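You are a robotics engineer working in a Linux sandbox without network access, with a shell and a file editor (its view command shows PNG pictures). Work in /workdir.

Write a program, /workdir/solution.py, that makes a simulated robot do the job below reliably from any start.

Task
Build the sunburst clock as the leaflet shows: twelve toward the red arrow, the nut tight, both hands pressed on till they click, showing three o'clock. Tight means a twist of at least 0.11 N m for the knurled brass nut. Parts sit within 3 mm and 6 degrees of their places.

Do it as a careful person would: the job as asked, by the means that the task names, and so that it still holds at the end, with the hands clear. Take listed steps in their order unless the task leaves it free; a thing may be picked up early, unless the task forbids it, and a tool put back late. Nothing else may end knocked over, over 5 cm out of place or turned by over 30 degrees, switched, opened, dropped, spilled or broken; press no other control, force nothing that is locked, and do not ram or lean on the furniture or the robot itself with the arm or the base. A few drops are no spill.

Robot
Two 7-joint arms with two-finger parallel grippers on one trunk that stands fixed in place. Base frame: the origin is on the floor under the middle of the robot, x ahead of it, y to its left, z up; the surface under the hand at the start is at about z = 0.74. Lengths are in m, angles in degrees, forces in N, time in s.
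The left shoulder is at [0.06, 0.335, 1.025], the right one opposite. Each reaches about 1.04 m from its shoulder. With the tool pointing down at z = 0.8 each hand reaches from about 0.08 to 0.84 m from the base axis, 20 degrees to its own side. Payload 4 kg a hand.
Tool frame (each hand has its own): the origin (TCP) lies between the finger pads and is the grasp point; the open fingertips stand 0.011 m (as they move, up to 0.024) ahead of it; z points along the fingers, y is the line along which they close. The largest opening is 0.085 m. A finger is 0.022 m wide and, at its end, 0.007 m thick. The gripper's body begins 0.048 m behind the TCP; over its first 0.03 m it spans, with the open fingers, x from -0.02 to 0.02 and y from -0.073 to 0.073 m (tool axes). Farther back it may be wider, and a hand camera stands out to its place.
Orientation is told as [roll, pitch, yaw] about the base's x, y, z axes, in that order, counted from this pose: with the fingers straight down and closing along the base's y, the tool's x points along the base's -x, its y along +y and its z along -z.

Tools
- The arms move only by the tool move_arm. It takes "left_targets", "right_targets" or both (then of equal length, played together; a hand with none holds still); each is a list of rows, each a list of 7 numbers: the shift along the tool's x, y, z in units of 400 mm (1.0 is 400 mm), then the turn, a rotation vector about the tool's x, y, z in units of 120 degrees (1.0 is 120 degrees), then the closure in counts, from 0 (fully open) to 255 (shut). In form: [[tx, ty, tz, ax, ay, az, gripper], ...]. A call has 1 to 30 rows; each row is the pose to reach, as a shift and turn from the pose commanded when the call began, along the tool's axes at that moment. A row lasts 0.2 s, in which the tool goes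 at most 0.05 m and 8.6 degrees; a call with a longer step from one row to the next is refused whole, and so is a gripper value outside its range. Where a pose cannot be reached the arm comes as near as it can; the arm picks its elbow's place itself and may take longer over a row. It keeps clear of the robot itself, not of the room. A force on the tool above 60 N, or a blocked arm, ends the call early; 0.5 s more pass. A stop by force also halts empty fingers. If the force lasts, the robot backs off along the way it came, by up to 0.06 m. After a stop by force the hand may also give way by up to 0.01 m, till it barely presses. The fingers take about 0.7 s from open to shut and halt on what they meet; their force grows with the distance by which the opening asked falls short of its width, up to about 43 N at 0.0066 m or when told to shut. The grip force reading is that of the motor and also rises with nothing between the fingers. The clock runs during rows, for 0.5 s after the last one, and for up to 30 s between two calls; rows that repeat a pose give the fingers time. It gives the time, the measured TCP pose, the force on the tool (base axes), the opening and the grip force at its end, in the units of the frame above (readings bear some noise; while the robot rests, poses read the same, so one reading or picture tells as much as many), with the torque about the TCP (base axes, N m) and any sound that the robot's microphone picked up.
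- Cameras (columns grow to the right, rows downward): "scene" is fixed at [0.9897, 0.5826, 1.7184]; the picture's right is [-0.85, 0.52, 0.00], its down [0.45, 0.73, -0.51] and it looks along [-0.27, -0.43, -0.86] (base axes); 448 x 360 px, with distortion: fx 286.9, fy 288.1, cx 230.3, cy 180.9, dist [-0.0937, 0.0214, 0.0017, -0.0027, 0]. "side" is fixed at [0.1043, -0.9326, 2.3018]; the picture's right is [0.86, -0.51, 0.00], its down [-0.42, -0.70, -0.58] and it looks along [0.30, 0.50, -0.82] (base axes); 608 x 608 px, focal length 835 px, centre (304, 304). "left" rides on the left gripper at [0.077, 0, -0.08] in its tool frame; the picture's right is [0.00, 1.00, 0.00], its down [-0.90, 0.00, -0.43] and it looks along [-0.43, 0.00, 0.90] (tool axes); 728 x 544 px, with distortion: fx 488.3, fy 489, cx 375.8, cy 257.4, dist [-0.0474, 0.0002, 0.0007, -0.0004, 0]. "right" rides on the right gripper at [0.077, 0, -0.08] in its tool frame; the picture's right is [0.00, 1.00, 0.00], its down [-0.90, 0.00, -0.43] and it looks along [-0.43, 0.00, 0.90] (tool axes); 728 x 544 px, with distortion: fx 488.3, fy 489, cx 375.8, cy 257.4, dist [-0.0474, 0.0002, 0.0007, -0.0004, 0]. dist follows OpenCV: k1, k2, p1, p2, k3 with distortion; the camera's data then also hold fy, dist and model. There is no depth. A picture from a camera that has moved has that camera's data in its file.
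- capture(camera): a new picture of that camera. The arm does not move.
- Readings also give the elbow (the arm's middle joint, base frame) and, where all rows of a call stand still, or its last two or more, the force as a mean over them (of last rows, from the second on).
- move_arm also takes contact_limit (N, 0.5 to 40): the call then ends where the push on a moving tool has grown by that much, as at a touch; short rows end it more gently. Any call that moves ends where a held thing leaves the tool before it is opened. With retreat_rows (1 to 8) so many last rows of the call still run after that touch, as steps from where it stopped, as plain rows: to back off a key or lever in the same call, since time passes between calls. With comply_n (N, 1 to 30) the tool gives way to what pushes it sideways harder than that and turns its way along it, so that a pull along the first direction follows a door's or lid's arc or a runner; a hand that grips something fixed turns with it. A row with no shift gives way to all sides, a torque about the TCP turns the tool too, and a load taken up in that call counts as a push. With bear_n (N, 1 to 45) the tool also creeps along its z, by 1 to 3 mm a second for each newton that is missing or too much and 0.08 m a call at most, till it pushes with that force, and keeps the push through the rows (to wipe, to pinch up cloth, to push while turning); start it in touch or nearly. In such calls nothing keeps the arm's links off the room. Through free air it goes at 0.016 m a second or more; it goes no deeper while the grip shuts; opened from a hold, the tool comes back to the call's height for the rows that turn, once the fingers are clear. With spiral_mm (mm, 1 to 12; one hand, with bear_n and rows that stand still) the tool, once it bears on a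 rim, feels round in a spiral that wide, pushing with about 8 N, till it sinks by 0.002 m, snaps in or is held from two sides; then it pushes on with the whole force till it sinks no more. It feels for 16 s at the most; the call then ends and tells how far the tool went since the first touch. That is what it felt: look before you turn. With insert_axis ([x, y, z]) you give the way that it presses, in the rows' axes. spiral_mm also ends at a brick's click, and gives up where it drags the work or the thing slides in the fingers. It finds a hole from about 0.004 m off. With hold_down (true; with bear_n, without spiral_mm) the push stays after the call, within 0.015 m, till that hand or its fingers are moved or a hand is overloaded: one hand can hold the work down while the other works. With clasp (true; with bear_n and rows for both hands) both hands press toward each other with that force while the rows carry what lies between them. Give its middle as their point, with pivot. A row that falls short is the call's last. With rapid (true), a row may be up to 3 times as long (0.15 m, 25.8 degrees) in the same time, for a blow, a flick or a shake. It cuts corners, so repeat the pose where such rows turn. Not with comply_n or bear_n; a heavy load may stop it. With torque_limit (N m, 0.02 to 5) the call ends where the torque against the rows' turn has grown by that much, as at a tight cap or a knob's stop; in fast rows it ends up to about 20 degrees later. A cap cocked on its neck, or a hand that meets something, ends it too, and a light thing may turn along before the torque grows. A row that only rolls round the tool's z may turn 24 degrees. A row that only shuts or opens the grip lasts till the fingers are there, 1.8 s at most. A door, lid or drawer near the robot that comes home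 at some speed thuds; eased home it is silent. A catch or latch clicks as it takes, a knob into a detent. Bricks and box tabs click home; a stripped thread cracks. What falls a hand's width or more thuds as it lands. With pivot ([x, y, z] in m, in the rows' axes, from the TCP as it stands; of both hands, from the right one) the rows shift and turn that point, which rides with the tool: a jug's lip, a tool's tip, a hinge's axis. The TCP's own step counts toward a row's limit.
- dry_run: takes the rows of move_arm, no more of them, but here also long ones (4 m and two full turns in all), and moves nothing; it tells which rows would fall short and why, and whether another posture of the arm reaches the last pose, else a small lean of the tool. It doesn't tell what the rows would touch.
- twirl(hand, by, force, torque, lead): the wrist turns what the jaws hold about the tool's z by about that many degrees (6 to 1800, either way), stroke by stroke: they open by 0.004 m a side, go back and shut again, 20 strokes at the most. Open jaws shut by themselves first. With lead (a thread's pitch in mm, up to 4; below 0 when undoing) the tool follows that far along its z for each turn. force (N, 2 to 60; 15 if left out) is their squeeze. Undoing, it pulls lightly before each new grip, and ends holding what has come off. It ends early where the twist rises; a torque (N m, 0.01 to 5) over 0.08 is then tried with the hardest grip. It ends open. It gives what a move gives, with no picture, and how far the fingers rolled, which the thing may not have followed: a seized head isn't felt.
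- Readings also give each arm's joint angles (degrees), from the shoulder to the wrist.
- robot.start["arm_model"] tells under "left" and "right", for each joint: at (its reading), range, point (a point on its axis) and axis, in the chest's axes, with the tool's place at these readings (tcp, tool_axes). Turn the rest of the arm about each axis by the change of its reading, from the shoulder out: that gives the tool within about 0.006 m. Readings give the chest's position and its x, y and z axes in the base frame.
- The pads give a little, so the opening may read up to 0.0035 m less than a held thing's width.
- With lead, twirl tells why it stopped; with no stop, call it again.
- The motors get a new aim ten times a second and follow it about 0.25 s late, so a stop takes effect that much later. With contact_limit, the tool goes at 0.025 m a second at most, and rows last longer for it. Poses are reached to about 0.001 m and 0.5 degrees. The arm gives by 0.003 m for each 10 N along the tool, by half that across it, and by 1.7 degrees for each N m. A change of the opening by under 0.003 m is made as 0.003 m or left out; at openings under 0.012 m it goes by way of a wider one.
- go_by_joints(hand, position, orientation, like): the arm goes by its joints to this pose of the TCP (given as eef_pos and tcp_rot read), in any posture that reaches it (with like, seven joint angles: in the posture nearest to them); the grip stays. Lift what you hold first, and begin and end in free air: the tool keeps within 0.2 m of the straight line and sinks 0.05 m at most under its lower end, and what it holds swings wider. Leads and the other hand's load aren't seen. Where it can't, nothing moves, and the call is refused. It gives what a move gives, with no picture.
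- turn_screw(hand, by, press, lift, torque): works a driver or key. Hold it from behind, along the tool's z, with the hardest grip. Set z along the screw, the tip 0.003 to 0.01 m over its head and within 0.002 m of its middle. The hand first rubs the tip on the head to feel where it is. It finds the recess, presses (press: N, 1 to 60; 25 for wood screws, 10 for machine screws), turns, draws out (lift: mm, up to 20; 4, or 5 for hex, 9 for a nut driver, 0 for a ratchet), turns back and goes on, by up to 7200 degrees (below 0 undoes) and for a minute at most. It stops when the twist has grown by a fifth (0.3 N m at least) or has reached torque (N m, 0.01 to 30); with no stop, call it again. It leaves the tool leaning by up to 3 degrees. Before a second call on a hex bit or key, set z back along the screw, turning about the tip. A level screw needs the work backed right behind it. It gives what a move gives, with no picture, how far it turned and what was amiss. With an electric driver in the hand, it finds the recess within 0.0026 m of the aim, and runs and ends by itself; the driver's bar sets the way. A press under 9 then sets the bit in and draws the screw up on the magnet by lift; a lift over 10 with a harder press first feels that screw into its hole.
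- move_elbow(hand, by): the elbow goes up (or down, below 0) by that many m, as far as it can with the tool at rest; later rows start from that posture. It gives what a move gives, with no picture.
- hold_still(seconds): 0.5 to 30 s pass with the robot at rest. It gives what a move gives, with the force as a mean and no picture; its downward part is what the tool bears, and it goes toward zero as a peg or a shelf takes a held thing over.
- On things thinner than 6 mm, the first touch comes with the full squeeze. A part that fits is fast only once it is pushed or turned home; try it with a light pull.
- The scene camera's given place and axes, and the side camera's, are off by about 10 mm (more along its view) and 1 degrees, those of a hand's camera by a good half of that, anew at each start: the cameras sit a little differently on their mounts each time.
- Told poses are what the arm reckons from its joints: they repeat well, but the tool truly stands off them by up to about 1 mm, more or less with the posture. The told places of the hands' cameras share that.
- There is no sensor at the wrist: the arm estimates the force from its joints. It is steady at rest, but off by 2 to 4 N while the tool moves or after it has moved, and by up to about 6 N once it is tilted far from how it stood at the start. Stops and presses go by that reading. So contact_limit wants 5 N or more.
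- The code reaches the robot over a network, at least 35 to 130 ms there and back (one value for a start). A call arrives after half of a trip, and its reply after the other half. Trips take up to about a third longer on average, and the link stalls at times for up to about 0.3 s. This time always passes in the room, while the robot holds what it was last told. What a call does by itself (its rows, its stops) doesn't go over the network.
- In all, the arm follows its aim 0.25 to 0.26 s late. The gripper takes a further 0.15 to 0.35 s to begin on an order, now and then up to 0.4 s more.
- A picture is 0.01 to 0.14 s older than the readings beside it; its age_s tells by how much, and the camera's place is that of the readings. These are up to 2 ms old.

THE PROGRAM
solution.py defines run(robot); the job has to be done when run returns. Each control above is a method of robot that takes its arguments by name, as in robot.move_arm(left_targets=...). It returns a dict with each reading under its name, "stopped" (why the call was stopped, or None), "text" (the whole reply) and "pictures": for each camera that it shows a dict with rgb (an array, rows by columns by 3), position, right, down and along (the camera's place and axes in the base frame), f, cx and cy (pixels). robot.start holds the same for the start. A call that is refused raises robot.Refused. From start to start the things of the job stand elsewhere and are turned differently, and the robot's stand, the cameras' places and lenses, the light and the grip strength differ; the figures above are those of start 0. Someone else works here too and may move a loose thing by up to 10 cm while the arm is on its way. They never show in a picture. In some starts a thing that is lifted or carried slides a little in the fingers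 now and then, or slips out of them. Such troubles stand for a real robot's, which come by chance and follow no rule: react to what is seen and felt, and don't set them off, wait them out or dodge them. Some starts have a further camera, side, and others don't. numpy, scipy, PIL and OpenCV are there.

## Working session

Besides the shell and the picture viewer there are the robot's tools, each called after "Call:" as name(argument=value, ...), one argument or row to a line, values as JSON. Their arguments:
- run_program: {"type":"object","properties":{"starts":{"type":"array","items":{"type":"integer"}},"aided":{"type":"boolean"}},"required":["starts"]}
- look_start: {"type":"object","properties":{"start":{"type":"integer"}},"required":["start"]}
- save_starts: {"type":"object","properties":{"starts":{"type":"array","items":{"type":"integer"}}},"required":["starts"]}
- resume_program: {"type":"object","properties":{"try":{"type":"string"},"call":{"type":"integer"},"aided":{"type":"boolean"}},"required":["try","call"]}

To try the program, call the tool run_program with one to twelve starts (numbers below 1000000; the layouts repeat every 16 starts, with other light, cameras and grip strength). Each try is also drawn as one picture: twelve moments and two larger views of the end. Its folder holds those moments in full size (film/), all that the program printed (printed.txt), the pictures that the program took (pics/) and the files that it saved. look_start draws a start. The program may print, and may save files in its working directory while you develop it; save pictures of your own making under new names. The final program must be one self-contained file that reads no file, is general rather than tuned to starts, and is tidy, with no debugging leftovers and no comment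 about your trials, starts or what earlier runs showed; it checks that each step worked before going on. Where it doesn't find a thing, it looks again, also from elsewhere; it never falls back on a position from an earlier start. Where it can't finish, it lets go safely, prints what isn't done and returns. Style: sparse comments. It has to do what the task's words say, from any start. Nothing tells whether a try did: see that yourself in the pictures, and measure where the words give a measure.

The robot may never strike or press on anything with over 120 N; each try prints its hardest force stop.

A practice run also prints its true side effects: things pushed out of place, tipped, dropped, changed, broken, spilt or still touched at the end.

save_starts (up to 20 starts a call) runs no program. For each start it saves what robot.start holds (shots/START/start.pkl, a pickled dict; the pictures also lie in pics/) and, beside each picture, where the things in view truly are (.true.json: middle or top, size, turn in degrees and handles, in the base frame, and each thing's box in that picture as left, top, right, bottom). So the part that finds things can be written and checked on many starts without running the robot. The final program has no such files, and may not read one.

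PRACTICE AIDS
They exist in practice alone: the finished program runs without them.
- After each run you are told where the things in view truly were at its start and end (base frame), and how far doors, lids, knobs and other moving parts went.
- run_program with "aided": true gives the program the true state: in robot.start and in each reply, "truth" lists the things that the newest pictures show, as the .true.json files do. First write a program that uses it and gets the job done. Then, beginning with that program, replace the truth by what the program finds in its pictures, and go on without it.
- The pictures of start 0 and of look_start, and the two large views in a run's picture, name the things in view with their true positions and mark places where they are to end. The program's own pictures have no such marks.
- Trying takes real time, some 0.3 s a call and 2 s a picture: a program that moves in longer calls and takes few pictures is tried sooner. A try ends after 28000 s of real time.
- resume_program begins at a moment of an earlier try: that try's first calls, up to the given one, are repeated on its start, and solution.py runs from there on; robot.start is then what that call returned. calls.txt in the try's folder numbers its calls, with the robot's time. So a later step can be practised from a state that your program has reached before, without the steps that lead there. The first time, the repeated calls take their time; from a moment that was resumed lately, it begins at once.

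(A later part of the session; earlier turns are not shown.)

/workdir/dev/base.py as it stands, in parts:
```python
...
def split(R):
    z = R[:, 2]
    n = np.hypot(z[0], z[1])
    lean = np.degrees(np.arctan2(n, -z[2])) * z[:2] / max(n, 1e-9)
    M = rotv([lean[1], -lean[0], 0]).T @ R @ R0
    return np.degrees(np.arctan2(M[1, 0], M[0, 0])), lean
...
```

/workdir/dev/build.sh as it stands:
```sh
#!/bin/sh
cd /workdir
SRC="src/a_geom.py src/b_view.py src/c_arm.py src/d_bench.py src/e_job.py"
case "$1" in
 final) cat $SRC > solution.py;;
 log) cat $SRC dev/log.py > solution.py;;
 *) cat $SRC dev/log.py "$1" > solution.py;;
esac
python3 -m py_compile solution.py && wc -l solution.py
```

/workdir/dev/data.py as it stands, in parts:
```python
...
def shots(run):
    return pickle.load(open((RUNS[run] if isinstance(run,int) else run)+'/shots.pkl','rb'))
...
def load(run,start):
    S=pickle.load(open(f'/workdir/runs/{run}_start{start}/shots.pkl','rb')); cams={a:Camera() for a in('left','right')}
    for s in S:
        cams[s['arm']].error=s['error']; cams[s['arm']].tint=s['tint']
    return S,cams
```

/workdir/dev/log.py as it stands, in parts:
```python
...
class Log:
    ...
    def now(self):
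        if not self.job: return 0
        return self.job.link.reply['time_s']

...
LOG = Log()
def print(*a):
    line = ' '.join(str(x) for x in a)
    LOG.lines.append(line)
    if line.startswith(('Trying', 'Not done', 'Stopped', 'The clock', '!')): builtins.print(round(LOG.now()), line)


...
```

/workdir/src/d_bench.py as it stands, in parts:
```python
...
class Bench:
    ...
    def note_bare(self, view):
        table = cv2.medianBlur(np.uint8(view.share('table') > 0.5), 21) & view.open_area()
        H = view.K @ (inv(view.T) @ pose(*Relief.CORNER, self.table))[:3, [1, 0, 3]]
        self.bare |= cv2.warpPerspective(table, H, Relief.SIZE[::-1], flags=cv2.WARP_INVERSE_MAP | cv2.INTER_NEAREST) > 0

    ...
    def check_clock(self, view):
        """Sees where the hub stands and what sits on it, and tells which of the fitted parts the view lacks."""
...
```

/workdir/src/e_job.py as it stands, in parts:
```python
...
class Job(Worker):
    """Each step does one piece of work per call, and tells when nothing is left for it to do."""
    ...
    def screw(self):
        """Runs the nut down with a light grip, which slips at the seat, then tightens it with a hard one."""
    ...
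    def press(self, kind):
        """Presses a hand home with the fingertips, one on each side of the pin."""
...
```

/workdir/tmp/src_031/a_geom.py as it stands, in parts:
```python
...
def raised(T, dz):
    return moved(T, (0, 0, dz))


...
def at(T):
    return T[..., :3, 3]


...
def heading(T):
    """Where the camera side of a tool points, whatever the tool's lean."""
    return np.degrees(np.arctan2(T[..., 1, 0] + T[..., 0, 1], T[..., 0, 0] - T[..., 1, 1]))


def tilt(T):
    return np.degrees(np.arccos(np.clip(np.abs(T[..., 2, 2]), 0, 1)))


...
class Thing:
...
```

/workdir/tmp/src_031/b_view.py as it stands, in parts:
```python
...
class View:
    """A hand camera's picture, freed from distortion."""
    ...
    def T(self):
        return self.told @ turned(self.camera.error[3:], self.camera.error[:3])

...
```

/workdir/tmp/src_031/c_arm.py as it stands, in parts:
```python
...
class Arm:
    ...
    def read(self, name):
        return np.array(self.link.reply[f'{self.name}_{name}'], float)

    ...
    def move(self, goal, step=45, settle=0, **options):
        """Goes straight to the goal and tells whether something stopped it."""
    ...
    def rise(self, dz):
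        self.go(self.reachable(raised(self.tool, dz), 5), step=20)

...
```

```bash
cd /workdir; for s in 139 146 131 134; do echo == $s; grep -v shot runs/034_start$s/log.txt | grep -E "seat|touch|heard" | cut -c1-60,140-260; done; echo; echo == 132; grep -v shot runs/034_start132/log.txt | sed -n '/take dial/,$p' | cut -c1-200 | sed 's/ 0:.*dial:/ dial:/;s/ 180:.*dial:/ dial:/;s/stopped in row//; s/the commanded pose.*\[/[/'
```

```text
== 139
     seat 0.9,0.4,0.2 -0.4,-0.5,-0.2 -0.2,0.5,0.4 0.6,-0.6,1
     seat -0.2,-0.0,0.1 0.4,0.4,0.4 0.0,-0.3,-1.0 -0.3,0.8,1
     seat -0.0,-0.3,-0.5 0.1,0.7,0.4 -0.0,-0.3,0.7 -0.0,0.1,
      656 None ['the left tool went since the first touch: [
     seat 0.6,0.4,-0.3 -0.6,-0.1,0.1 0.5,-0.2,-0.1 0.2,0.1,6
      693 None ['heard: snap']
     seat -0.4,-0.2,0.0 0.0,0.1,0.4 0.3,0.5,-0.8 0.0,-0.1,1.
      759 None ['heard: snap']
== 146
     seat 0.3,0.2,-0.2 -0.0,-0.5,0.0 -0.2,1.2,-0.1 0.5,-0.1,
     seat -0.0,0.8,0.6 -0.5,-0.0,-0.2 0.5,-0.4,-0.4 0.8,-0.1
     seat -0.1,0.2,-0.3 0.5,-0.5,0.9 -0.3,-0.1,-1.1 -0.1,-0.
     seat -0.7,-0.2,-0.6 0.8,-0.2,-0.4 -0.3,0.5,0.6 0.4,-0.0
      738 None ['heard: snap']
     seat -0.2,-0.2,-0.3 -0.0,-0.2,-0.6 -0.0,-0.4,0.5 -0.1,0
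      809 None ['heard: snap']
== 131
     seat -0.1,-0.0,0.2 -0.2,0.3,-0.2 -0.3,0.2,-0.5 0.1,-0.4
     seat -0.2,0.1,0.3 -0.3,0.3,0.4 -0.1,0.0,-0.5 0.3,0.4,2.
     seat 0.3,0.3,-0.3 -0.3,-0.7,-0.3 0.3,0.0,0.5 -0.7,0.1,1
     seat 0.5,0.2,-0.5 -0.4,-0.4,0.2 0.4,-0.1,0.2 -0.3,0.1,1
      735 None ['heard: snap']
     seat 0.1,0.2,0.0 0.1,-0.1,0.6 0.4,0.2,-0.2 0.2,-0.1,1.6
      779 None ['heard: snap']
== 134
     seat 0.3,0.6,-0.4 -0.1,0.3,-0.3 0.2,-0.7,0.6 -0.5,0.2,1
     seat 0.3,0.5,-0.2 0.1,0.2,-0.1 0.1,-0.3,-0.2 -0.3,0.1,1
     seat 0.3,0.1,0.0 0.7,-0.1,-0.8 -0.9,-0.0,0.2 -0.3,-0.1,
     seat 0.9,-0.4,1.0 -0.2,-0.2,-0.1 0.1,0.6,-0.4 0.5,0.2,1
      706 None ['heard: snap']
     seat 0.1,-0.2,0.1 -0.2,0.2,-1.3 0.0,0.2,1.2 -0.2,0.2,2.
      755 None ['heard: snap']

== 132
 461 take dial l c0 [770 407 740] 2/2
     again True [0.2 0.2 0. ] 0.0
     held [-0.1  0.   0. ] 0.0
     hub [696.  149.3] -0.1 dial:0.4
     seat 0.1,0.4,-0.5 0.3,-0.5,0.7 -0.7,-0.1,-0.6 0.6,-0.1,1.3
     hub [695.7 149.2] 0.5 dial:0.4
 502 take bezel r c5 [ 794 -120  740] 12/12
     again True [0.3 0.  0. ] 0.0
     held [0. 0. 0.] 0.0
     hub [696.  149.5] 0.5 dial:0.3 bezel:0.4
     seat 0.2,-0.6,0.2 0.0,0.8,-0.2 0.0,-0.6,-0.3 -0.2,0.4,1.6
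     hub [696.1 149.1] -0.0 dial:0.3 bezel:0.6
 542 take nut l c0 [501 432 740] 0/0
     again True [ 0.3 -0.1  0. ] 0.0
     held [0.1 0.  0. ] 0.0
     hub [695.7 148.6] -0.0 dial:0.4 bezel:0.2 nut:0.6
     seat 0.3,-0.3,-0.0 0.7,0.4,-0.7 -0.4,0.1,0.7 -0.1,-0.5,-0.8
 575 screw
 575 take nut l c0 [696 149 797] 0/0
      686  4 (left hand): the torque grew by the amount asked; []
     tighten 0.4 -0.11 (-10, 40.2, 0.0) True
      691  2 (left hand): the torque grew by the amount asked; []
     tighten 0.15 -0.04 (-2, 39.5, -0.12) True
      695  3 (left hand): the torque grew by the amount asked; []
     tighten 0.15 -0.08 (-2, 39.8, -0.08) True
     hub [694.8 149.7] 1.0 dial:9.2 bezel:0.5 nut:0.0
 706 take red l c3 [562 101 740] 0/0
     again True [0.2 0.1 0. ] -0.3
     held [0.5 0.  0. ] 0.0
      730  5 (left hand): the force on the tool changed by as much as was asked; []
     hub [694.7 150. ] 1.0 dial:8.9 bezel:0.7 nut:0.0 red:0.1
     seat 0.0,-0.8,-0.4 0.3,0.5,0.3 -0.3,-0.2,0.2 0.8,-0.3,1.5
 738 press red
      749 None ['heard: snap']
     hub [695.  149.6] 1.0 dial:9.1 bezel:0.5 nut:0.0 red:-0.1
     hub [694.6 149.6] 1.5 dial:9.3 bezel:0.4 nut:0.0 red:-0.2
 767 take black r c12 [ 766 -330  740] 22/22
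     again True [ 1.4 -0.2  0. ] -0.3
Trying again: the grip missed (long black hand)
     hub [694.9 149.8] 1.5 dial:9.1 bezel:0.4 nut:0.0 red:-0.1
     stock long rest[606 375 740] short rest[ 636 -170  740] black[ 839 -392  740] lacking []
 812 take black r c18 [ 839 -392  740] 30/30
     again True [ 1.1 -1.5  0. ] -0.2
     held [0.5 0.  0. ] 0.0
      841  3 (right hand): the force on the tool changed by as much as was asked; []
      858 None ['the right tool went since the first touch: [-0.0005, -0.0011, -0.0001]']
     hub [694.3 149.6] 0.8 dial:8.9 bezel:1.1 nut:0.0 red:0.1 black:-2.1
     seat -0.2,0.2,-0.0 0.1,-0.3,-0.3 0.3,0.1,0.3 0.1,-0.3,6.1 0.0,0.0,1.7
 868 press black
     hub [694.1 149.2] 0.3 dial:8.9 bezel:1.2 nut:0.0 red:0.0 black:-2.0
      888 None ['heard: snap']
     hub [695.  148.9] 0.5 dial:8.9 bezel:1.2 nut:0.0 red:0.3 black:-2.0
Not done: dial: turned wrong
peak MB 191
```

```bash
cd /workdir; grep -v shot runs/034_start141/log.txt | sed -n '/take dial/,$p' | head -60| cut -c1-220 | sed 's/stopped in row//; s/the commanded pose[^[]*\[/[/'
```

```text
 375 take dial l c3 [788 213 740] 6/6
     again True [0.6 1.1 0. ] -0.0
     held [0. 0. 0.] 0.0
     hub [695.   48.1] 0.4 0:-2.5 180:-2.4 -90:-2.2 90:-3.5 -45:-2.2 135:-0.3 45:-1.7 -135:-0.9 dial:0.2
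     seat 0.3,-0.9,-0.2 -0.0,0.6,-0.1 -0.4,-0.0,0.3 0.4,-0.5,1.2
     hub [695.4  48.8] -0.3 0:-2.4 180:-2.8 -90:-2.1 90:-3.8 -45:-2.0 135:-0.6 45:-1.5 -135:-0.7 dial:0.3
 414 take bezel r c0 [ 786 -201  740] 0/0
     again True [2.1 0.2 0. ] 0.0
     held [0. 0. 0.] 0.0
     hub [695.5  48.7] -0.3 0:-2.6 180:-2.5 -90:-2.2 90:-3.7 -45:-2.1 135:-0.3 45:-1.7 -135:-0.7 dial:0.4 bezel:0.7
     seat 0.3,-0.4,-0.2 -0.2,0.9,-0.2 -0.1,-0.6,-0.1 0.3,0.5,1.5
     hub [695.3  48.2] 0.5 0:-2.7 180:-2.1 -90:-2.0 90:-3.6 -45:-2.2 135:-0.1 45:-1.8 -135:-0.2 dial:0.4 bezel:0.8
 452 take nut l c0 [574 468 740] 0/0
     again True [2.  0.4 0. ] 0.0
Trying again: the grip missed (nut)
     hub [695.3  48.5] 0.4 0:-2.8 180:-2.4 -90:-2.1 90:-3.8 -45:-2.3 135:-0.3 45:-2.1 -135:-0.6 dial:0.3 bezel:0.9
     stock long rest[619 289 740] short rest[ 589 -140  740] nut[513 528 740] red[ 661 -471  740] black[ 790 -379  740] lacking []
 490 take nut l c0 [513 528 740] 0/0
     again True [2.1 0.1 0. ] 0.0
     held [0.7 0.  0. ] 0.0
     hub [694.4  47.9] 0.8 0:-2.4 180:-2.4 -90:-1.8 90:-3.9 -45:-1.8 135:-0.6 45:-1.8 -135:-1.0 dial:0.5 bezel:0.5 nut:0.5
     seat 1.2,-0.6,0.2 0.2,0.4,-0.3 -0.5,-0.6,-0.1 -0.3,0.1,1.7
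 528 screw
 528 take nut l c0 [694  48 797] 0/0
      644  9 (left hand): the torque grew by the amount asked; []
     tighten 0.4 -0.09 (-23, 35.5, 0.06) True
      648  2 (left hand): the torque grew by the amount asked; []
     tighten 0.15 -0.09 (-1, 35.7, -0.01) True
      652  3 (left hand): the torque grew by the amount asked; []
     tighten 0.15 0.02 (-3, 36.3, 0.06) True
     hub [694.3  48.2] 0.7 0:-2.5 180:-2.0 -90:-1.9 90:-3.7 -45:-1.8 135:-0.4 45:-1.8 -135:-0.6 dial:0.6 bezel:1.0 nut:0.0
     hub [694.8  48.7] -0.0 0:-2.1 180:-2.3 -90:-1.9 90:-3.7 -45:-1.5 135:-0.5 45:-1.5 -135:-0.8 dial:0.5 bezel:0.8 nut:0.0
 673 take red r c6 [ 661 -471  740] 9/9
     again True [ 0.5 -0.2  0. ] -0.1
     held [-0.4  0.   0. ] 0.0
      696  5 (right hand): the force on the tool changed by as much as was asked; []
     hub [694.3  48.4] -0.0 0:-2.1 180:-2.4 -90:-1.9 90:-3.6 -45:-1.4 135:-0.5 45:-1.4 -135:-0.8 dial:0.5 bezel:0.7 nut:0.0 red:-0.1
     seat 0.2,-0.3,-0.7 0.7,-0.2,-0.1 -0.1,0.0,0.0 -0.2,0.0,1.6
 702 press red
     hub [693.9  48. ] 0.7 0:-2.2 180:-2.3 -90:-1.8 90:-3.8 -45:-1.6 135:-0.7 45:-1.7 -135:-0.7 dial:0.5 bezel:0.8 nut:0.0 red:-0.2
      722 None ['heard: snap']
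      730 None ['heard: thud']
     hub [714.   55.6] -37.2 0:-2.2 dial:133.3 bezel:5.6 nut:0.0 red:-0.2
     hub [714.4  55.8] -36.1 0:-2.2 dial:131.9 bezel:6.6 nut:0.0 red:-0.2
 742 take black r c11 [ 790 -379  740] 18/18
     again True [-0.5  1.4  0. ] 0.1
     held [-0.5  0.   0. ] 0.0
     hub [713.7  49.5] -41.1 0:-2.2 dial:133.1 bezel:5.6 nut:0.0 red:-0.2 black:7.1
     seat 0.1,0.3,-0.3 -0.2,0.1,0.6 0.1,-0.5,-0.5 0.5,0.4,0.5
 770 turn black
 770 take black l c10 [714  50 810] 4/4
Trying again: the grip missed (long black hand)
     hub [713.8  49.7] -39.8 0:-2.2 dial:133.1 bezel:5.2 nut:0.0 red:-0.2 black:4.0
     stock long rest[621 289 740] short rest[ 589 -140  740] short[710 -34 781] lacking ['long', 'short']
     stock long rest[621 289 740] short rest[ 588 -141  740] long[578  95 747] short[710 -34 781] short[605  44 747] short[601  16 747] lacking ['long', 'short']
     stock long rest[621 289 740] short rest[ 588 -141  740] long[578  95 747] short[710 -33 777] short[605  44 747] short[601  16 747] lacking ['long', 'short']
 877 turn black
 877 take black l c10 [714  50 810] 4/4
Trying again: the grip missed (long black hand)
     hub [713.8  49. ] -40.4 0:-2.2 dial:133.1 bezel:4.3 nut:0.0 red:-0.2 black:5.3
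```

```bash
cd /workdir; head -30 tmp/x2.py; python3 - <<'E'
for st in (132,141):
    import pickle
    S=pickle.load(open(f'/workdir/runs/034_start{st}/shots.pkl','rb'))
    caps=[l.split()[0] for l in open(f'/workdir/runs/034_start{st}/calls.txt') if 'capture' in l]
    print(st,len(S),len(caps),[(i,s['tag'],s['time'],caps[i]) for i,s in enumerate(S) if (560<s['time']<710 if st==132 else 690<s['time']<735)])
E
```

```text
def experiment(robot):
    job = Job(robot)
    job.prepare()
    job.work(job.add_dial)
    job.put_on('nut')
    def probe(arm, nut, torque):
        start = arm.tool
        def mz(): return round(float(arm.read('moment')[2]), 3)
        def stroke(by):
            steps = arm.arc(at(nut.T), -by, int(by / 3)); arm.play(steps + steps[-1:] * 4); return mz()
        print('! tilt', round(tilt(start)), 'light force', arm.read('grasp_force'), 'free', [stroke(9) for _ in range(4)])
        arm.go(start)
        for width in (20, 0, 0):
            arm.grip(width); f = arm.read('grasp_force')
            print('! grip', width, f, [stroke(6 if width == 0 else 9) for _ in range(8 if width == 0 else 4)])
            arm.grip(33); arm.play([STILL] * 3); print('!   open', mz()); arm.go(start)
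        arm.rise(30); job.inspect(arm)
        raise SystemExit
    job.tighten = probe
    try: job.screw()
    except SystemExit: pass
132 73 73 [(54, 'carry', 561.1, '326'), (55, 'inspect', 575.4, '336'), (56, 'inspect', 706.0, '368')]
141 142 142 [(62, 'carry', 690.9, '384'), (63, 'inspect', 702.3, '394'), (64, 'inspect', 710.7, '397'), (65, 'inspect', 729.7, '410'), (66, 'inspect', 732.4, '412')]
```

View /workdir/runs/034_start141/film.png

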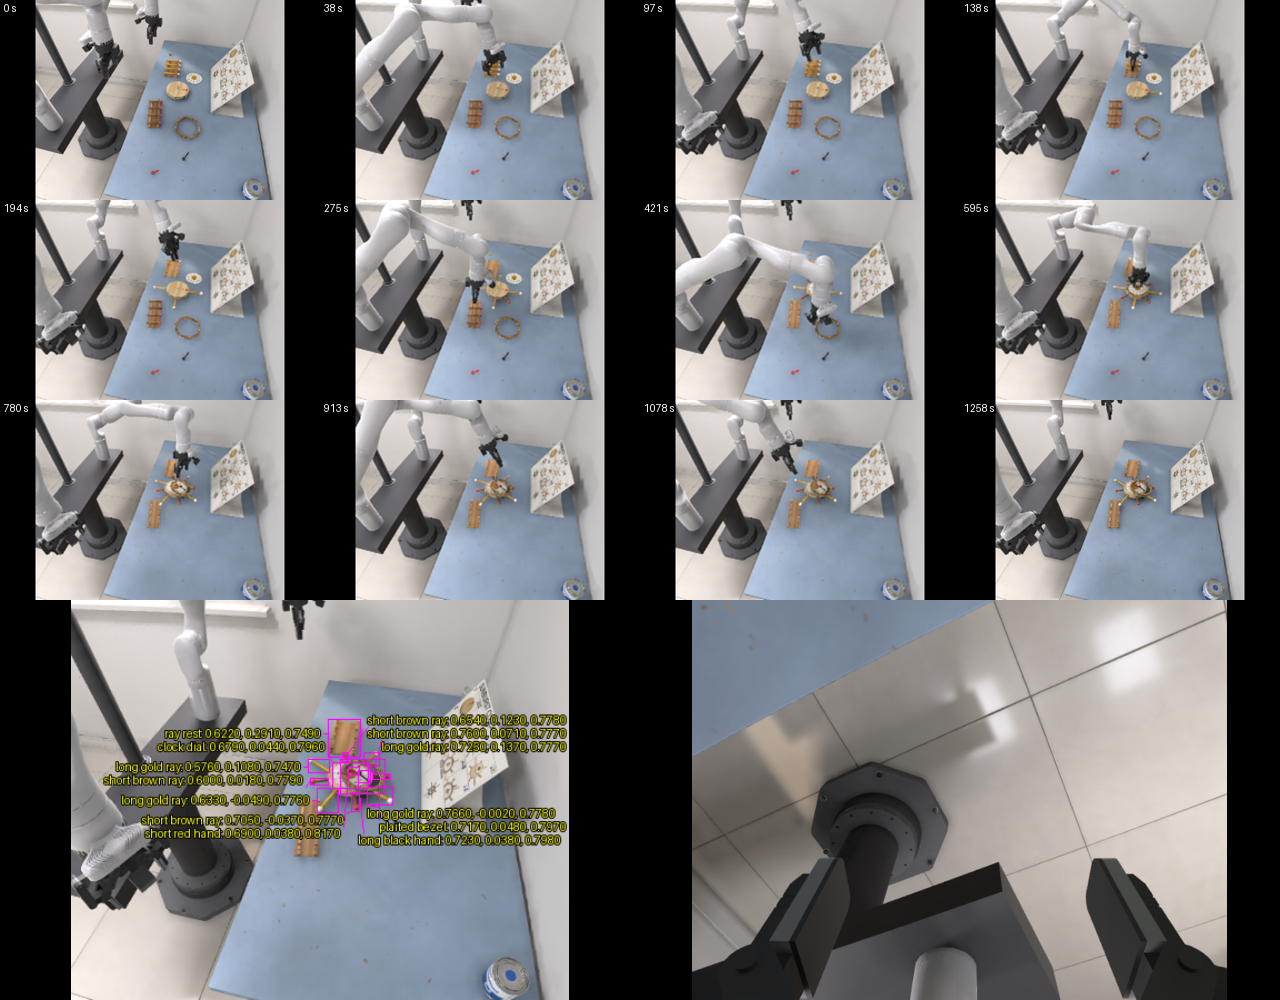

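```bash
cd /workdir; cat > dev/restore.py <<'E'


def restore(robot, run, index, closure=(0, 0), look=True):
    """Job as it was at a shot (resume at that capture's call)."""
    S = pickle.load(open('/workdir/runs/%s/shots.pkl' % run, 'rb')); s = S[index]; w = s['world']
    if 'time_s' not in robot.start or 'arm_model' not in robot.start: builtins.print('! keys', list(robot.start)[:40])
    job = Job(robot)
    job.table = w['table']; job.hub = Thing('hub', w['hub'].copy()); job.loose = [Thing(k, T.copy()) for k, T in w['loose']]
    job.fitted = {key: Thing(k, T.copy()) for key, (k, T) in w['fitted'].items()}; job.fast = set(w['fast'])
    arms = {a.name: a for a in job.arms}
    for t in S[:index + 1]: arms[t['arm']].camera.error = t['error']; arms[t['arm']].camera.tint = t['tint']
    for a, c in zip(job.arms, closure): a.closure = c; a.parked = a.name != s['arm']
    def view(t):
        p = dict(t['pic']); p['rgb'] = cv2.imdecode(p['rgb'], 1); return View(p, arms[t['arm']].camera, t['tool'], t['opening'])
    for t in S[:index]:
        if t['tag'] == 'overview': job.note_bare(view(t))
    if s['tag'] == 'inspect': job.check_clock(view(s)); job.seen_by = arms[s['arm']]
    if s['held']: arms[s['arm']].held = Thing(s['held'][0], s['tool'] @ s['held'][1]); arms[s['arm']].hold = s['held'][1]
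    LOG.shots.clear(); LOG.lines.clear()
    return job, arms[s['arm']]


def verbose(job, arm):
    play = Arm.play
    def p(a, steps, closures=None, **o):
        try: return play(a, steps, closures, **o)
        finally: print('! %.0f n%d c%d' % (LOG.now(), len(steps), a.closure), at(a.tool).round(1), 'open %.1f grip %.0f' % (a.opening, a.read('grasp_force')), a.read('contact_force'), a.read('moment')[2], job.link.sound or '')
    Arm.play = p


def truth(robot, arm, *names):
    r = robot.capture(camera=arm.name)
    print('! truth', [(t['name'].split()[-1], t['centre'], t['yaw']) for t in r['truth'] if any(n in t['name'] for n in names)])
E
cat > dev/caps.py <<'E'
import pickle,sys
run,a,b=sys.argv[1],float(sys.argv[2]),float(sys.argv[3])
S=pickle.load(open(f'/workdir/runs/{run}/shots.pkl','rb'))
caps=[int(l.split()[0]) for l in open(f'/workdir/runs/{run}/calls.txt') if 'capture' in l][-len(S):]
print([(i,s['tag'],s['arm'][0],s['time'],'resume at',caps[i]-1) for i,s in enumerate(S) if a<s['time']<b])
E
cat > tmp/x4.py <<'E'


def experiment(robot):
    job, arm = restore(robot, '034_start141', 64)
    verbose(job, arm)
    job.inspect = lambda a: truth(robot, a, 'hub', 'dial', 'red')
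    job.press('red')
E
cat dev/restore.py tmp/x4.py > tmp/xx.py; dev/build.sh tmp/xx.py
```

```text
1648 solution.py
```

Call:
resume_program(
  try="034_start141",
  call=396,
  aided=true,
)

```text
start 141: the program ran to its end; ended at 725 s after 10 calls; force stops 0; side effects: none; picture: runs/035_start141/film.png
truly, at the start (base frame, m): long gold ray middle [0.621, 0.37, 0.758], turned -87.0 degrees; long gold ray middle [0.624, 0.318, 0.758], turned -87.0 degrees; long gold ray middle [0.627, 0.266, 0.758], turned -87.0 degrees; long gold ray middle [0.63, 0.214, 0.758], turned -87.0 degrees; short brown ray middle [0.579, -0.062, 0.758], turned -80.0 degrees; short brown ray middle [0.588, -0.113, 0.758], turned -80.0 degrees; short brown ray middle [0.597, -0.165, 0.758], turned -80.0 degrees; short brown ray middle [0.606, -0.216, 0.758], turned -80.0 degrees; clock dial middle [0.789, 0.215, 0.747], turned 122.0 degrees; plaited bezel middle [0.788, -0.199, 0.746], turned -150.0 degrees; knurled brass nut middle [0.575, 0.469, 0.744], turned 101.0 degrees; short red hand middle [0.673, -0.463, 0.744], turned 35.0 degrees; long black hand middle [0.8, -0.358, 0.744], turned -26.0 degrees; ray rest middle [0.623, 0.292, 0.749], turned -87.0 degrees; clock hub middle [0.695, 0.05, 0.778], turned -90.0 degrees; ray rest middle [0.59, -0.14, 0.749], turned -80.0 degrees
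truly, at the end (base frame, m): long gold ray middle [0.695, 0.149, 0.764], turned -1.0 degrees; long gold ray middle [0.694, -0.049, 0.766], turned 177.0 degrees; long gold ray middle [0.596, 0.049, 0.765], turned 90.0 degrees; long gold ray middle [0.794, 0.051, 0.766], turned -88.0 degrees; short brown ray middle [0.755, -0.009, 0.765], turned -135.0 degrees; short brown ray middle [0.636, 0.108, 0.767], turned 46.0 degrees; short brown ray middle [0.754, 0.109, 0.766], turned -44.0 degrees; short brown ray middle [0.636, -0.009, 0.765], turned 130.0 degrees; clock dial middle [0.696, 0.049, 0.784], turned -89.0 degrees; plaited bezel middle [0.695, 0.049, 0.784], turned -172.0 degrees; knurled brass nut middle [0.695, 0.049, 0.795], turned 51.0 degrees; short red hand middle [0.695, 0.036, 0.805], turned -90.0 degrees; long black hand middle [0.8, -0.358, 0.744], turned -26.0 degrees; clock hub middle [0.695, 0.049, 0.778], turned -90.0 degrees; ray rest middle [0.59, -0.14, 0.749], turned -80.0 degrees; ray rest middle [0.622, 0.291, 0.749], turned -87.0 degrees
714 ! 714 n9 c0 [694.8  49.  873.6] open 84.8 grip 0 [1.4 1.4 1. ] 0.01 
716 ! 716 n1 c232 [694.7  49.1 874. ] open 8.0 grip 0 [1.  1.3 0.3] 0.03 
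717 ! 717 n1 c232 [693.3  47.  864.4] open 8.0 grip 0 [0.6 0.3 0.3] 0.1 
718 ! 718 n5 c232 [694.   48.6 844. ] open 8.0 grip 0 [0.  2.1 0.3] 0.18 
719 ! 719 n2 c232 [693.8  47.9 837.4] open 8.0 grip 0 [-0.6  1.4  0.2] 0.14 
722 ! 722 n10 c232 [697.7  47.4 833.1] open 8.0 grip 0 [-1.9  3.3 24. ] 0.0 snap
723 ! 723 n3 c232 [697.   47.5 832.8] open 8.0 grip 0 [ 0.4  2.6 14.7] -0.01 
724 ! 724 n2 c232 [694.   47.9 844. ] open 8.0 grip 0 [0.  1.3 0.2] -0.04 
725 ! 725 n1 c232 [697.   47.5 858.6] open 8.0 grip 0 [-1.   0.8 -0.6] 0.06 
725 ! truth [('dial', [0.696, 0.049, 0.784], -89.0), ('hand', [0.695, 0.036, 0.805], -90.0), ('hub', [0.695, 0.049, 0.778], -90.0)]
```

```bash
cd /workdir; sed -n 396,411p runs/034_start141/calls.txt | tr '\n' ';'; cat > tmp/x4.py <<'E'


def experiment(robot):
    job, arm = restore(robot, '034_start141', 64, (232, 0))
    print('!', at(arm.tool).round(1), heading(arm.tool), tilt(arm.tool), arm.opening, arm.read('grasp_force'), arm.read('contact_force'))
    verbose(job, arm)
    robot.capture(camera='left')
    arm.move(raised(arm.tool, 8), step=3)
    robot.capture(camera='left')
    arm.rise(25)
    truth(robot, arm, 'hub', 'dial', 'red')
E
cat dev/restore.py tmp/x4.py > tmp/xx.py; dev/build.sh tmp/xx.py
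```

```text
396 710.7 s move_arm;397 710.7 s capture;398 713.5 s move_arm;399 715.2 s move_arm;400 716.1 s move_arm;401 717.7 s move_arm;402 718.6 s move_arm;403 721.6 s move_arm;404 722.8 s move_arm;405 723.7 s move_arm;406 724.5 s move_arm;407 725.2 s move_arm;408 728.1 s move_arm;409 729.7 s move_arm;410 729.7 s capture;411 732.4 s move_arm;1652 solution.py
```

Call:
resume_program(
  try="034_start141",
  call=403,
  aided=true,
)

```text
start 141: the program ran to its end; ended at 726 s after 6 calls; force stops 0; side effects: ck hub is still touched; picture: runs/036_start141/film.png
truly, at the start (base frame, m): long gold ray middle [0.621, 0.37, 0.758], turned -87.0 degrees; long gold ray middle [0.624, 0.318, 0.758], turned -87.0 degrees; long gold ray middle [0.627, 0.266, 0.758], turned -87.0 degrees; long gold ray middle [0.63, 0.214, 0.758], turned -87.0 degrees; short brown ray middle [0.579, -0.062, 0.758], turned -80.0 degrees; short brown ray middle [0.588, -0.113, 0.758], turned -80.0 degrees; short brown ray middle [0.597, -0.165, 0.758], turned -80.0 degrees; short brown ray middle [0.606, -0.216, 0.758], turned -80.0 degrees; clock dial middle [0.789, 0.215, 0.747], turned 122.0 degrees; plaited bezel middle [0.788, -0.199, 0.746], turned -150.0 degrees; knurled brass nut middle [0.575, 0.469, 0.744], turned 101.0 degrees; short red hand middle [0.673, -0.463, 0.744], turned 35.0 degrees; long black hand middle [0.8, -0.358, 0.744], turned -26.0 degrees; ray rest middle [0.623, 0.292, 0.749], turned -87.0 degrees; clock hub middle [0.695, 0.05, 0.778], turned -90.0 degrees; ray rest middle [0.59, -0.14, 0.749], turned -80.0 degrees
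truly, at the end (base frame, m): long gold ray middle [0.697, 0.147, 0.788], turned -1.0 degrees; long gold ray middle [0.696, -0.05, 0.794], turned 178.0 degrees; long gold ray middle [0.598, 0.048, 0.789], turned 89.0 degrees; long gold ray middle [0.796, 0.049, 0.794], turned -88.0 degrees; short brown ray middle [0.756, -0.011, 0.793], turned -135.0 degrees; short brown ray middle [0.638, 0.107, 0.79], turned 46.0 degrees; short brown ray middle [0.755, 0.107, 0.792], turned -43.0 degrees; short brown ray middle [0.637, -0.01, 0.791], turned 130.0 degrees; clock dial middle [0.697, 0.048, 0.81], turned -89.0 degrees; plaited bezel middle [0.696, 0.048, 0.81], turned -172.0 degrees; knurled brass nut middle [0.696, 0.049, 0.821], turned 51.0 degrees; short red hand middle [0.696, 0.036, 0.831], turned -90.0 degrees; long black hand middle [0.8, -0.358, 0.744], turned -26.0 degrees; clock hub middle [0.697, 0.049, 0.804], turned -90.0 degrees; ray rest middle [0.59, -0.14, 0.749], turned -80.0 degrees; ray rest middle [0.622, 0.291, 0.749], turned -87.0 degrees
722 ! [694.9  47.3 832.7] -89.30034906735678 0.4123103655458348 3.2 12.7 [-7.   5.5 27.5]
724 ! 724 n3 c232 [695.2  47.2 832.7] open 3.2 grip 13 [-3.   3.8 17.5] 0.0 
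725 ! 725 n2 c232 [693.8  47.9 842.9] open 3.2 grip 13 [-0.8  0.8 -3.4] -0.04 
726 ! 726 n1 c232 [696.   47.3 859.1] open 3.2 grip 13 [ 1.6  2.2 -2.9] 0.12 
726 ! truth [('dial', [0.697, 0.048, 0.81], -89.0), ('hand', [0.696, 0.036, 0.831], -90.0), ('hub', [0.697, 0.049, 0.804], -90.0)]
```

```bash
cd /workdir; cat > tmp/x4.py <<'E'


def experiment(robot):
    job, arm = restore(robot, '034_start132', 55)
    play = Arm.play
    def p(a, steps, closures=None, **o):
        r = play(a, steps, closures, **o)
        if len(steps) > 20 or 'torque_limit' in o:
            t = robot.capture(camera='left')['truth']
            print('! n%d' % len(steps), at(a.tool).round(1), a.read('contact_force'), [(x['name'].split()[-1], x['centre'][2], x['yaw']) for x in t if 'dial' in x['name'] or 'nut' in x['name']])
        return r
    Arm.play = p
    job.screw()
E
cat dev/restore.py tmp/x4.py > tmp/xx.py; dev/build.sh tmp/xx.py; sed -n 334,368p runs/034_start132/calls.txt | cut -d' ' -f1,2 | tr '\n' ';'
```

```text
1654 solution.py
334 573.9;335 575.4;336 575.5;337 580.9;338 582.5;339 583.6;340 585.1;341 586.2;342 587.6;343 598.1;344 608.8;345 619.5;346 630.3;347 640.9;348 651.5;349 662.2;350 672.7;351 683.1;352 684.3;353 686.1;354 687.3;355 688.4;356 689.8;357 690.9;358 692.1;359 693.0;360 694.2;361 695.3;362 696.7;363 697.6;364 698.7;365 699.5;366 704.4;367 706.0;368 706.2;
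```

Call:
resume_program(
  try="034_start132",
  call=336,
  aided=true,
)

```text
start 132: the program ran to its end; ended at 708 s after 46 calls; force stops 0; side effects: none; picture: runs/037_start132/film.png
truly, at the start (base frame, m): long gold ray middle [0.601, 0.449, 0.758], turned -83.0 degrees; long gold ray middle [0.607, 0.397, 0.758], turned -83.0 degrees; long gold ray middle [0.613, 0.345, 0.758], turned -83.0 degrees; long gold ray middle [0.619, 0.294, 0.758], turned -83.0 degrees; short brown ray middle [0.639, -0.096, 0.758], turned -90.0 degrees; short brown ray middle [0.64, -0.148, 0.758], turned -90.0 degrees; short brown ray middle [0.64, -0.2, 0.758], turned -90.0 degrees; short brown ray middle [0.641, -0.252, 0.758], turned -90.0 degrees; clock dial middle [0.77, 0.407, 0.747], turned -146.0 degrees; plaited bezel middle [0.795, -0.12, 0.746], turned 36.0 degrees; knurled brass nut middle [0.501, 0.431, 0.744], turned 129.0 degrees; short red hand middle [0.576, 0.097, 0.744], turned -15.0 degrees; long black hand middle [0.767, -0.309, 0.744], turned -1.0 degrees; ray rest middle [0.607, 0.371, 0.749], turned -83.0 degrees; ray rest middle [0.638, -0.174, 0.749], turned -90.0 degrees; clock hub middle [0.695, 0.15, 0.778], turned -90.0 degrees
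truly, at the end (base frame, m): long gold ray middle [0.694, 0.249, 0.764], turned -1.0 degrees; long gold ray middle [0.696, 0.051, 0.766], turned -180.0 degrees; long gold ray middle [0.596, 0.149, 0.765], turned 90.0 degrees; long gold ray middle [0.794, 0.152, 0.766], turned -88.0 degrees; short brown ray middle [0.755, 0.093, 0.765], turned -133.0 degrees; short brown ray middle [0.637, 0.091, 0.765], turned 134.0 degrees; short brown ray middle [0.754, 0.209, 0.766], turned -47.0 degrees; short brown ray middle [0.633, 0.21, 0.766], turned 49.0 degrees; clock dial middle [0.695, 0.15, 0.784], turned -89.0 degrees; plaited bezel middle [0.695, 0.15, 0.784], turned 77.0 degrees; knurled brass nut middle [0.695, 0.15, 0.795], turned 105.0 degrees; short red hand middle [0.576, 0.097, 0.744], turned -15.0 degrees; long black hand middle [0.767, -0.309, 0.744], turned -1.0 degrees; clock hub middle [0.695, 0.15, 0.778], turned -89.0 degrees; ray rest middle [0.607, 0.372, 0.749], turned -83.0 degrees; ray rest middle [0.637, -0.17, 0.749], turned -89.0 degrees
581 ! n21 [695.9 148.  891.9] [-1.5 -0.9 -0.8] [('dial', 0.785, -90.0), ('nut', 0.801, 140.0)]
599 ! n27 [695.6 148.3 817.1] [-2.2  0.1  0.8] [('dial', 0.785, -90.0), ('nut', 0.8, -137.0)]
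610 ! n27 [695.6 148.  817.4] [ 0.2 -0.5  1.1] [('dial', 0.785, -90.0), ('nut', 0.799, -51.0)]
620 ! n27 [695.5 148.4 816.2] [-0.6 -1.2 -1. ] [('dial', 0.785, -90.0), ('nut', 0.799, 39.0)]
631 ! n27 [695.5 147.8 817.1] [-2.4 -0.3 -0.1] [('dial', 0.785, -90.0), ('nut', 0.798, 130.0)]
642 ! n27 [695.4 147.3 816.9] [-0.7 -0.8  1.6] [('dial', 0.785, -90.0), ('nut', 0.797, -140.0)]
652 ! n27 [695.8 147.6 817.3] [-2.4  0.4  0.3] [('dial', 0.785, -90.0), ('nut', 0.796, -49.0)]
663 ! n27 [695.8 148.3 817. ] [-0.7 -0.2 -0.1] [('dial', 0.785, -90.0), ('nut', 0.796, 41.0)]
674 ! n27 [695.4 147.7 816.7] [-1.1  0.   1. ] [('dial', 0.784, -90.0), ('nut', 0.795, 131.0)]
685 ! n27 [695.9 147.8 817.1] [-1.5  0.4  0. ] [('dial', 0.784, -91.0), ('nut', 0.795, 108.0)]
688 ! n10 [695.7 148.1 816.7] [-1.7  1.   0.1] [('dial', 0.784, -90.0), ('nut', 0.795, 103.0)]
692 ! n10 [695.8 148.3 816.7] [-3.1  1.1 -1. ] [('dial', 0.784, -89.0), ('nut', 0.795, 104.0)]
697 ! n10 [695.8 148.6 816.8] [-1.6 -0.2 -0.4] [('dial', 0.784, -89.0), ('nut', 0.795, 105.0)]
706 ! n21 [ 661.6  159.  1002.7] [-1.6  0.8 -0.8] [('dial', 0.784, -89.0), ('nut', 0.795, 105.0)]
```

```bash
cd /workdir; cat > solution.py <<'E'
def run(robot):
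    s = robot.start
    print(s['time_s'], s['left_eef_pos'], s['left_contact_force'])
E
```

```text
(no output)
```

Call:
resume_program(
  try="034_start132",
  call=350,
  aided=true,
)

```text
start 132: the program ran to its end; ended at 673 s after 0 calls; force stops 0; side effects: none; picture: runs/038_start132/film.png
truly, at the start (base frame, m): long gold ray middle [0.601, 0.449, 0.758], turned -83.0 degrees; long gold ray middle [0.607, 0.397, 0.758], turned -83.0 degrees; long gold ray middle [0.613, 0.345, 0.758], turned -83.0 degrees; long gold ray middle [0.619, 0.294, 0.758], turned -83.0 degrees; short brown ray middle [0.639, -0.096, 0.758], turned -90.0 degrees; short brown ray middle [0.64, -0.148, 0.758], turned -90.0 degrees; short brown ray middle [0.64, -0.2, 0.758], turned -90.0 degrees; short brown ray middle [0.641, -0.252, 0.758], turned -90.0 degrees; clock dial middle [0.77, 0.407, 0.747], turned -146.0 degrees; plaited bezel middle [0.795, -0.12, 0.746], turned 36.0 degrees; knurled brass nut middle [0.501, 0.431, 0.744], turned 129.0 degrees; short red hand middle [0.576, 0.097, 0.744], turned -15.0 degrees; long black hand middle [0.767, -0.309, 0.744], turned -1.0 degrees; ray rest middle [0.607, 0.371, 0.749], turned -83.0 degrees; ray rest middle [0.638, -0.174, 0.749], turned -90.0 degrees; clock hub middle [0.695, 0.15, 0.778], turned -90.0 degrees
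truly, at the end (base frame, m): long gold ray middle [0.693, 0.248, 0.764], turned 0.0 degrees; long gold ray middle [0.695, 0.05, 0.766], turned -179.0 degrees; long gold ray middle [0.595, 0.147, 0.765], turned 91.0 degrees; long gold ray middle [0.793, 0.15, 0.766], turned -88.0 degrees; short brown ray middle [0.754, 0.091, 0.765], turned -135.0 degrees; short brown ray middle [0.636, 0.089, 0.765], turned 135.0 degrees; short brown ray middle [0.753, 0.207, 0.766], turned -47.0 degrees; short brown ray middle [0.633, 0.209, 0.766], turned 49.0 degrees; clock dial middle [0.694, 0.149, 0.784], turned -80.0 degrees; plaited bezel middle [0.694, 0.149, 0.784], turned 76.0 degrees; knurled brass nut middle [0.694, 0.149, 0.795], turned 132.0 degrees; short red hand middle [0.576, 0.097, 0.744], turned -15.0 degrees; long black hand middle [0.767, -0.309, 0.744], turned -1.0 degrees; clock hub middle [0.694, 0.149, 0.778], turned -90.0 degrees; ray rest middle [0.607, 0.372, 0.749], turned -83.0 degrees; ray rest middle [0.637, -0.17, 0.749], turned -89.0 degrees
672.7 [0.6952, 0.1483, 0.8157] [-1.3, -0.8, -0.5]
```

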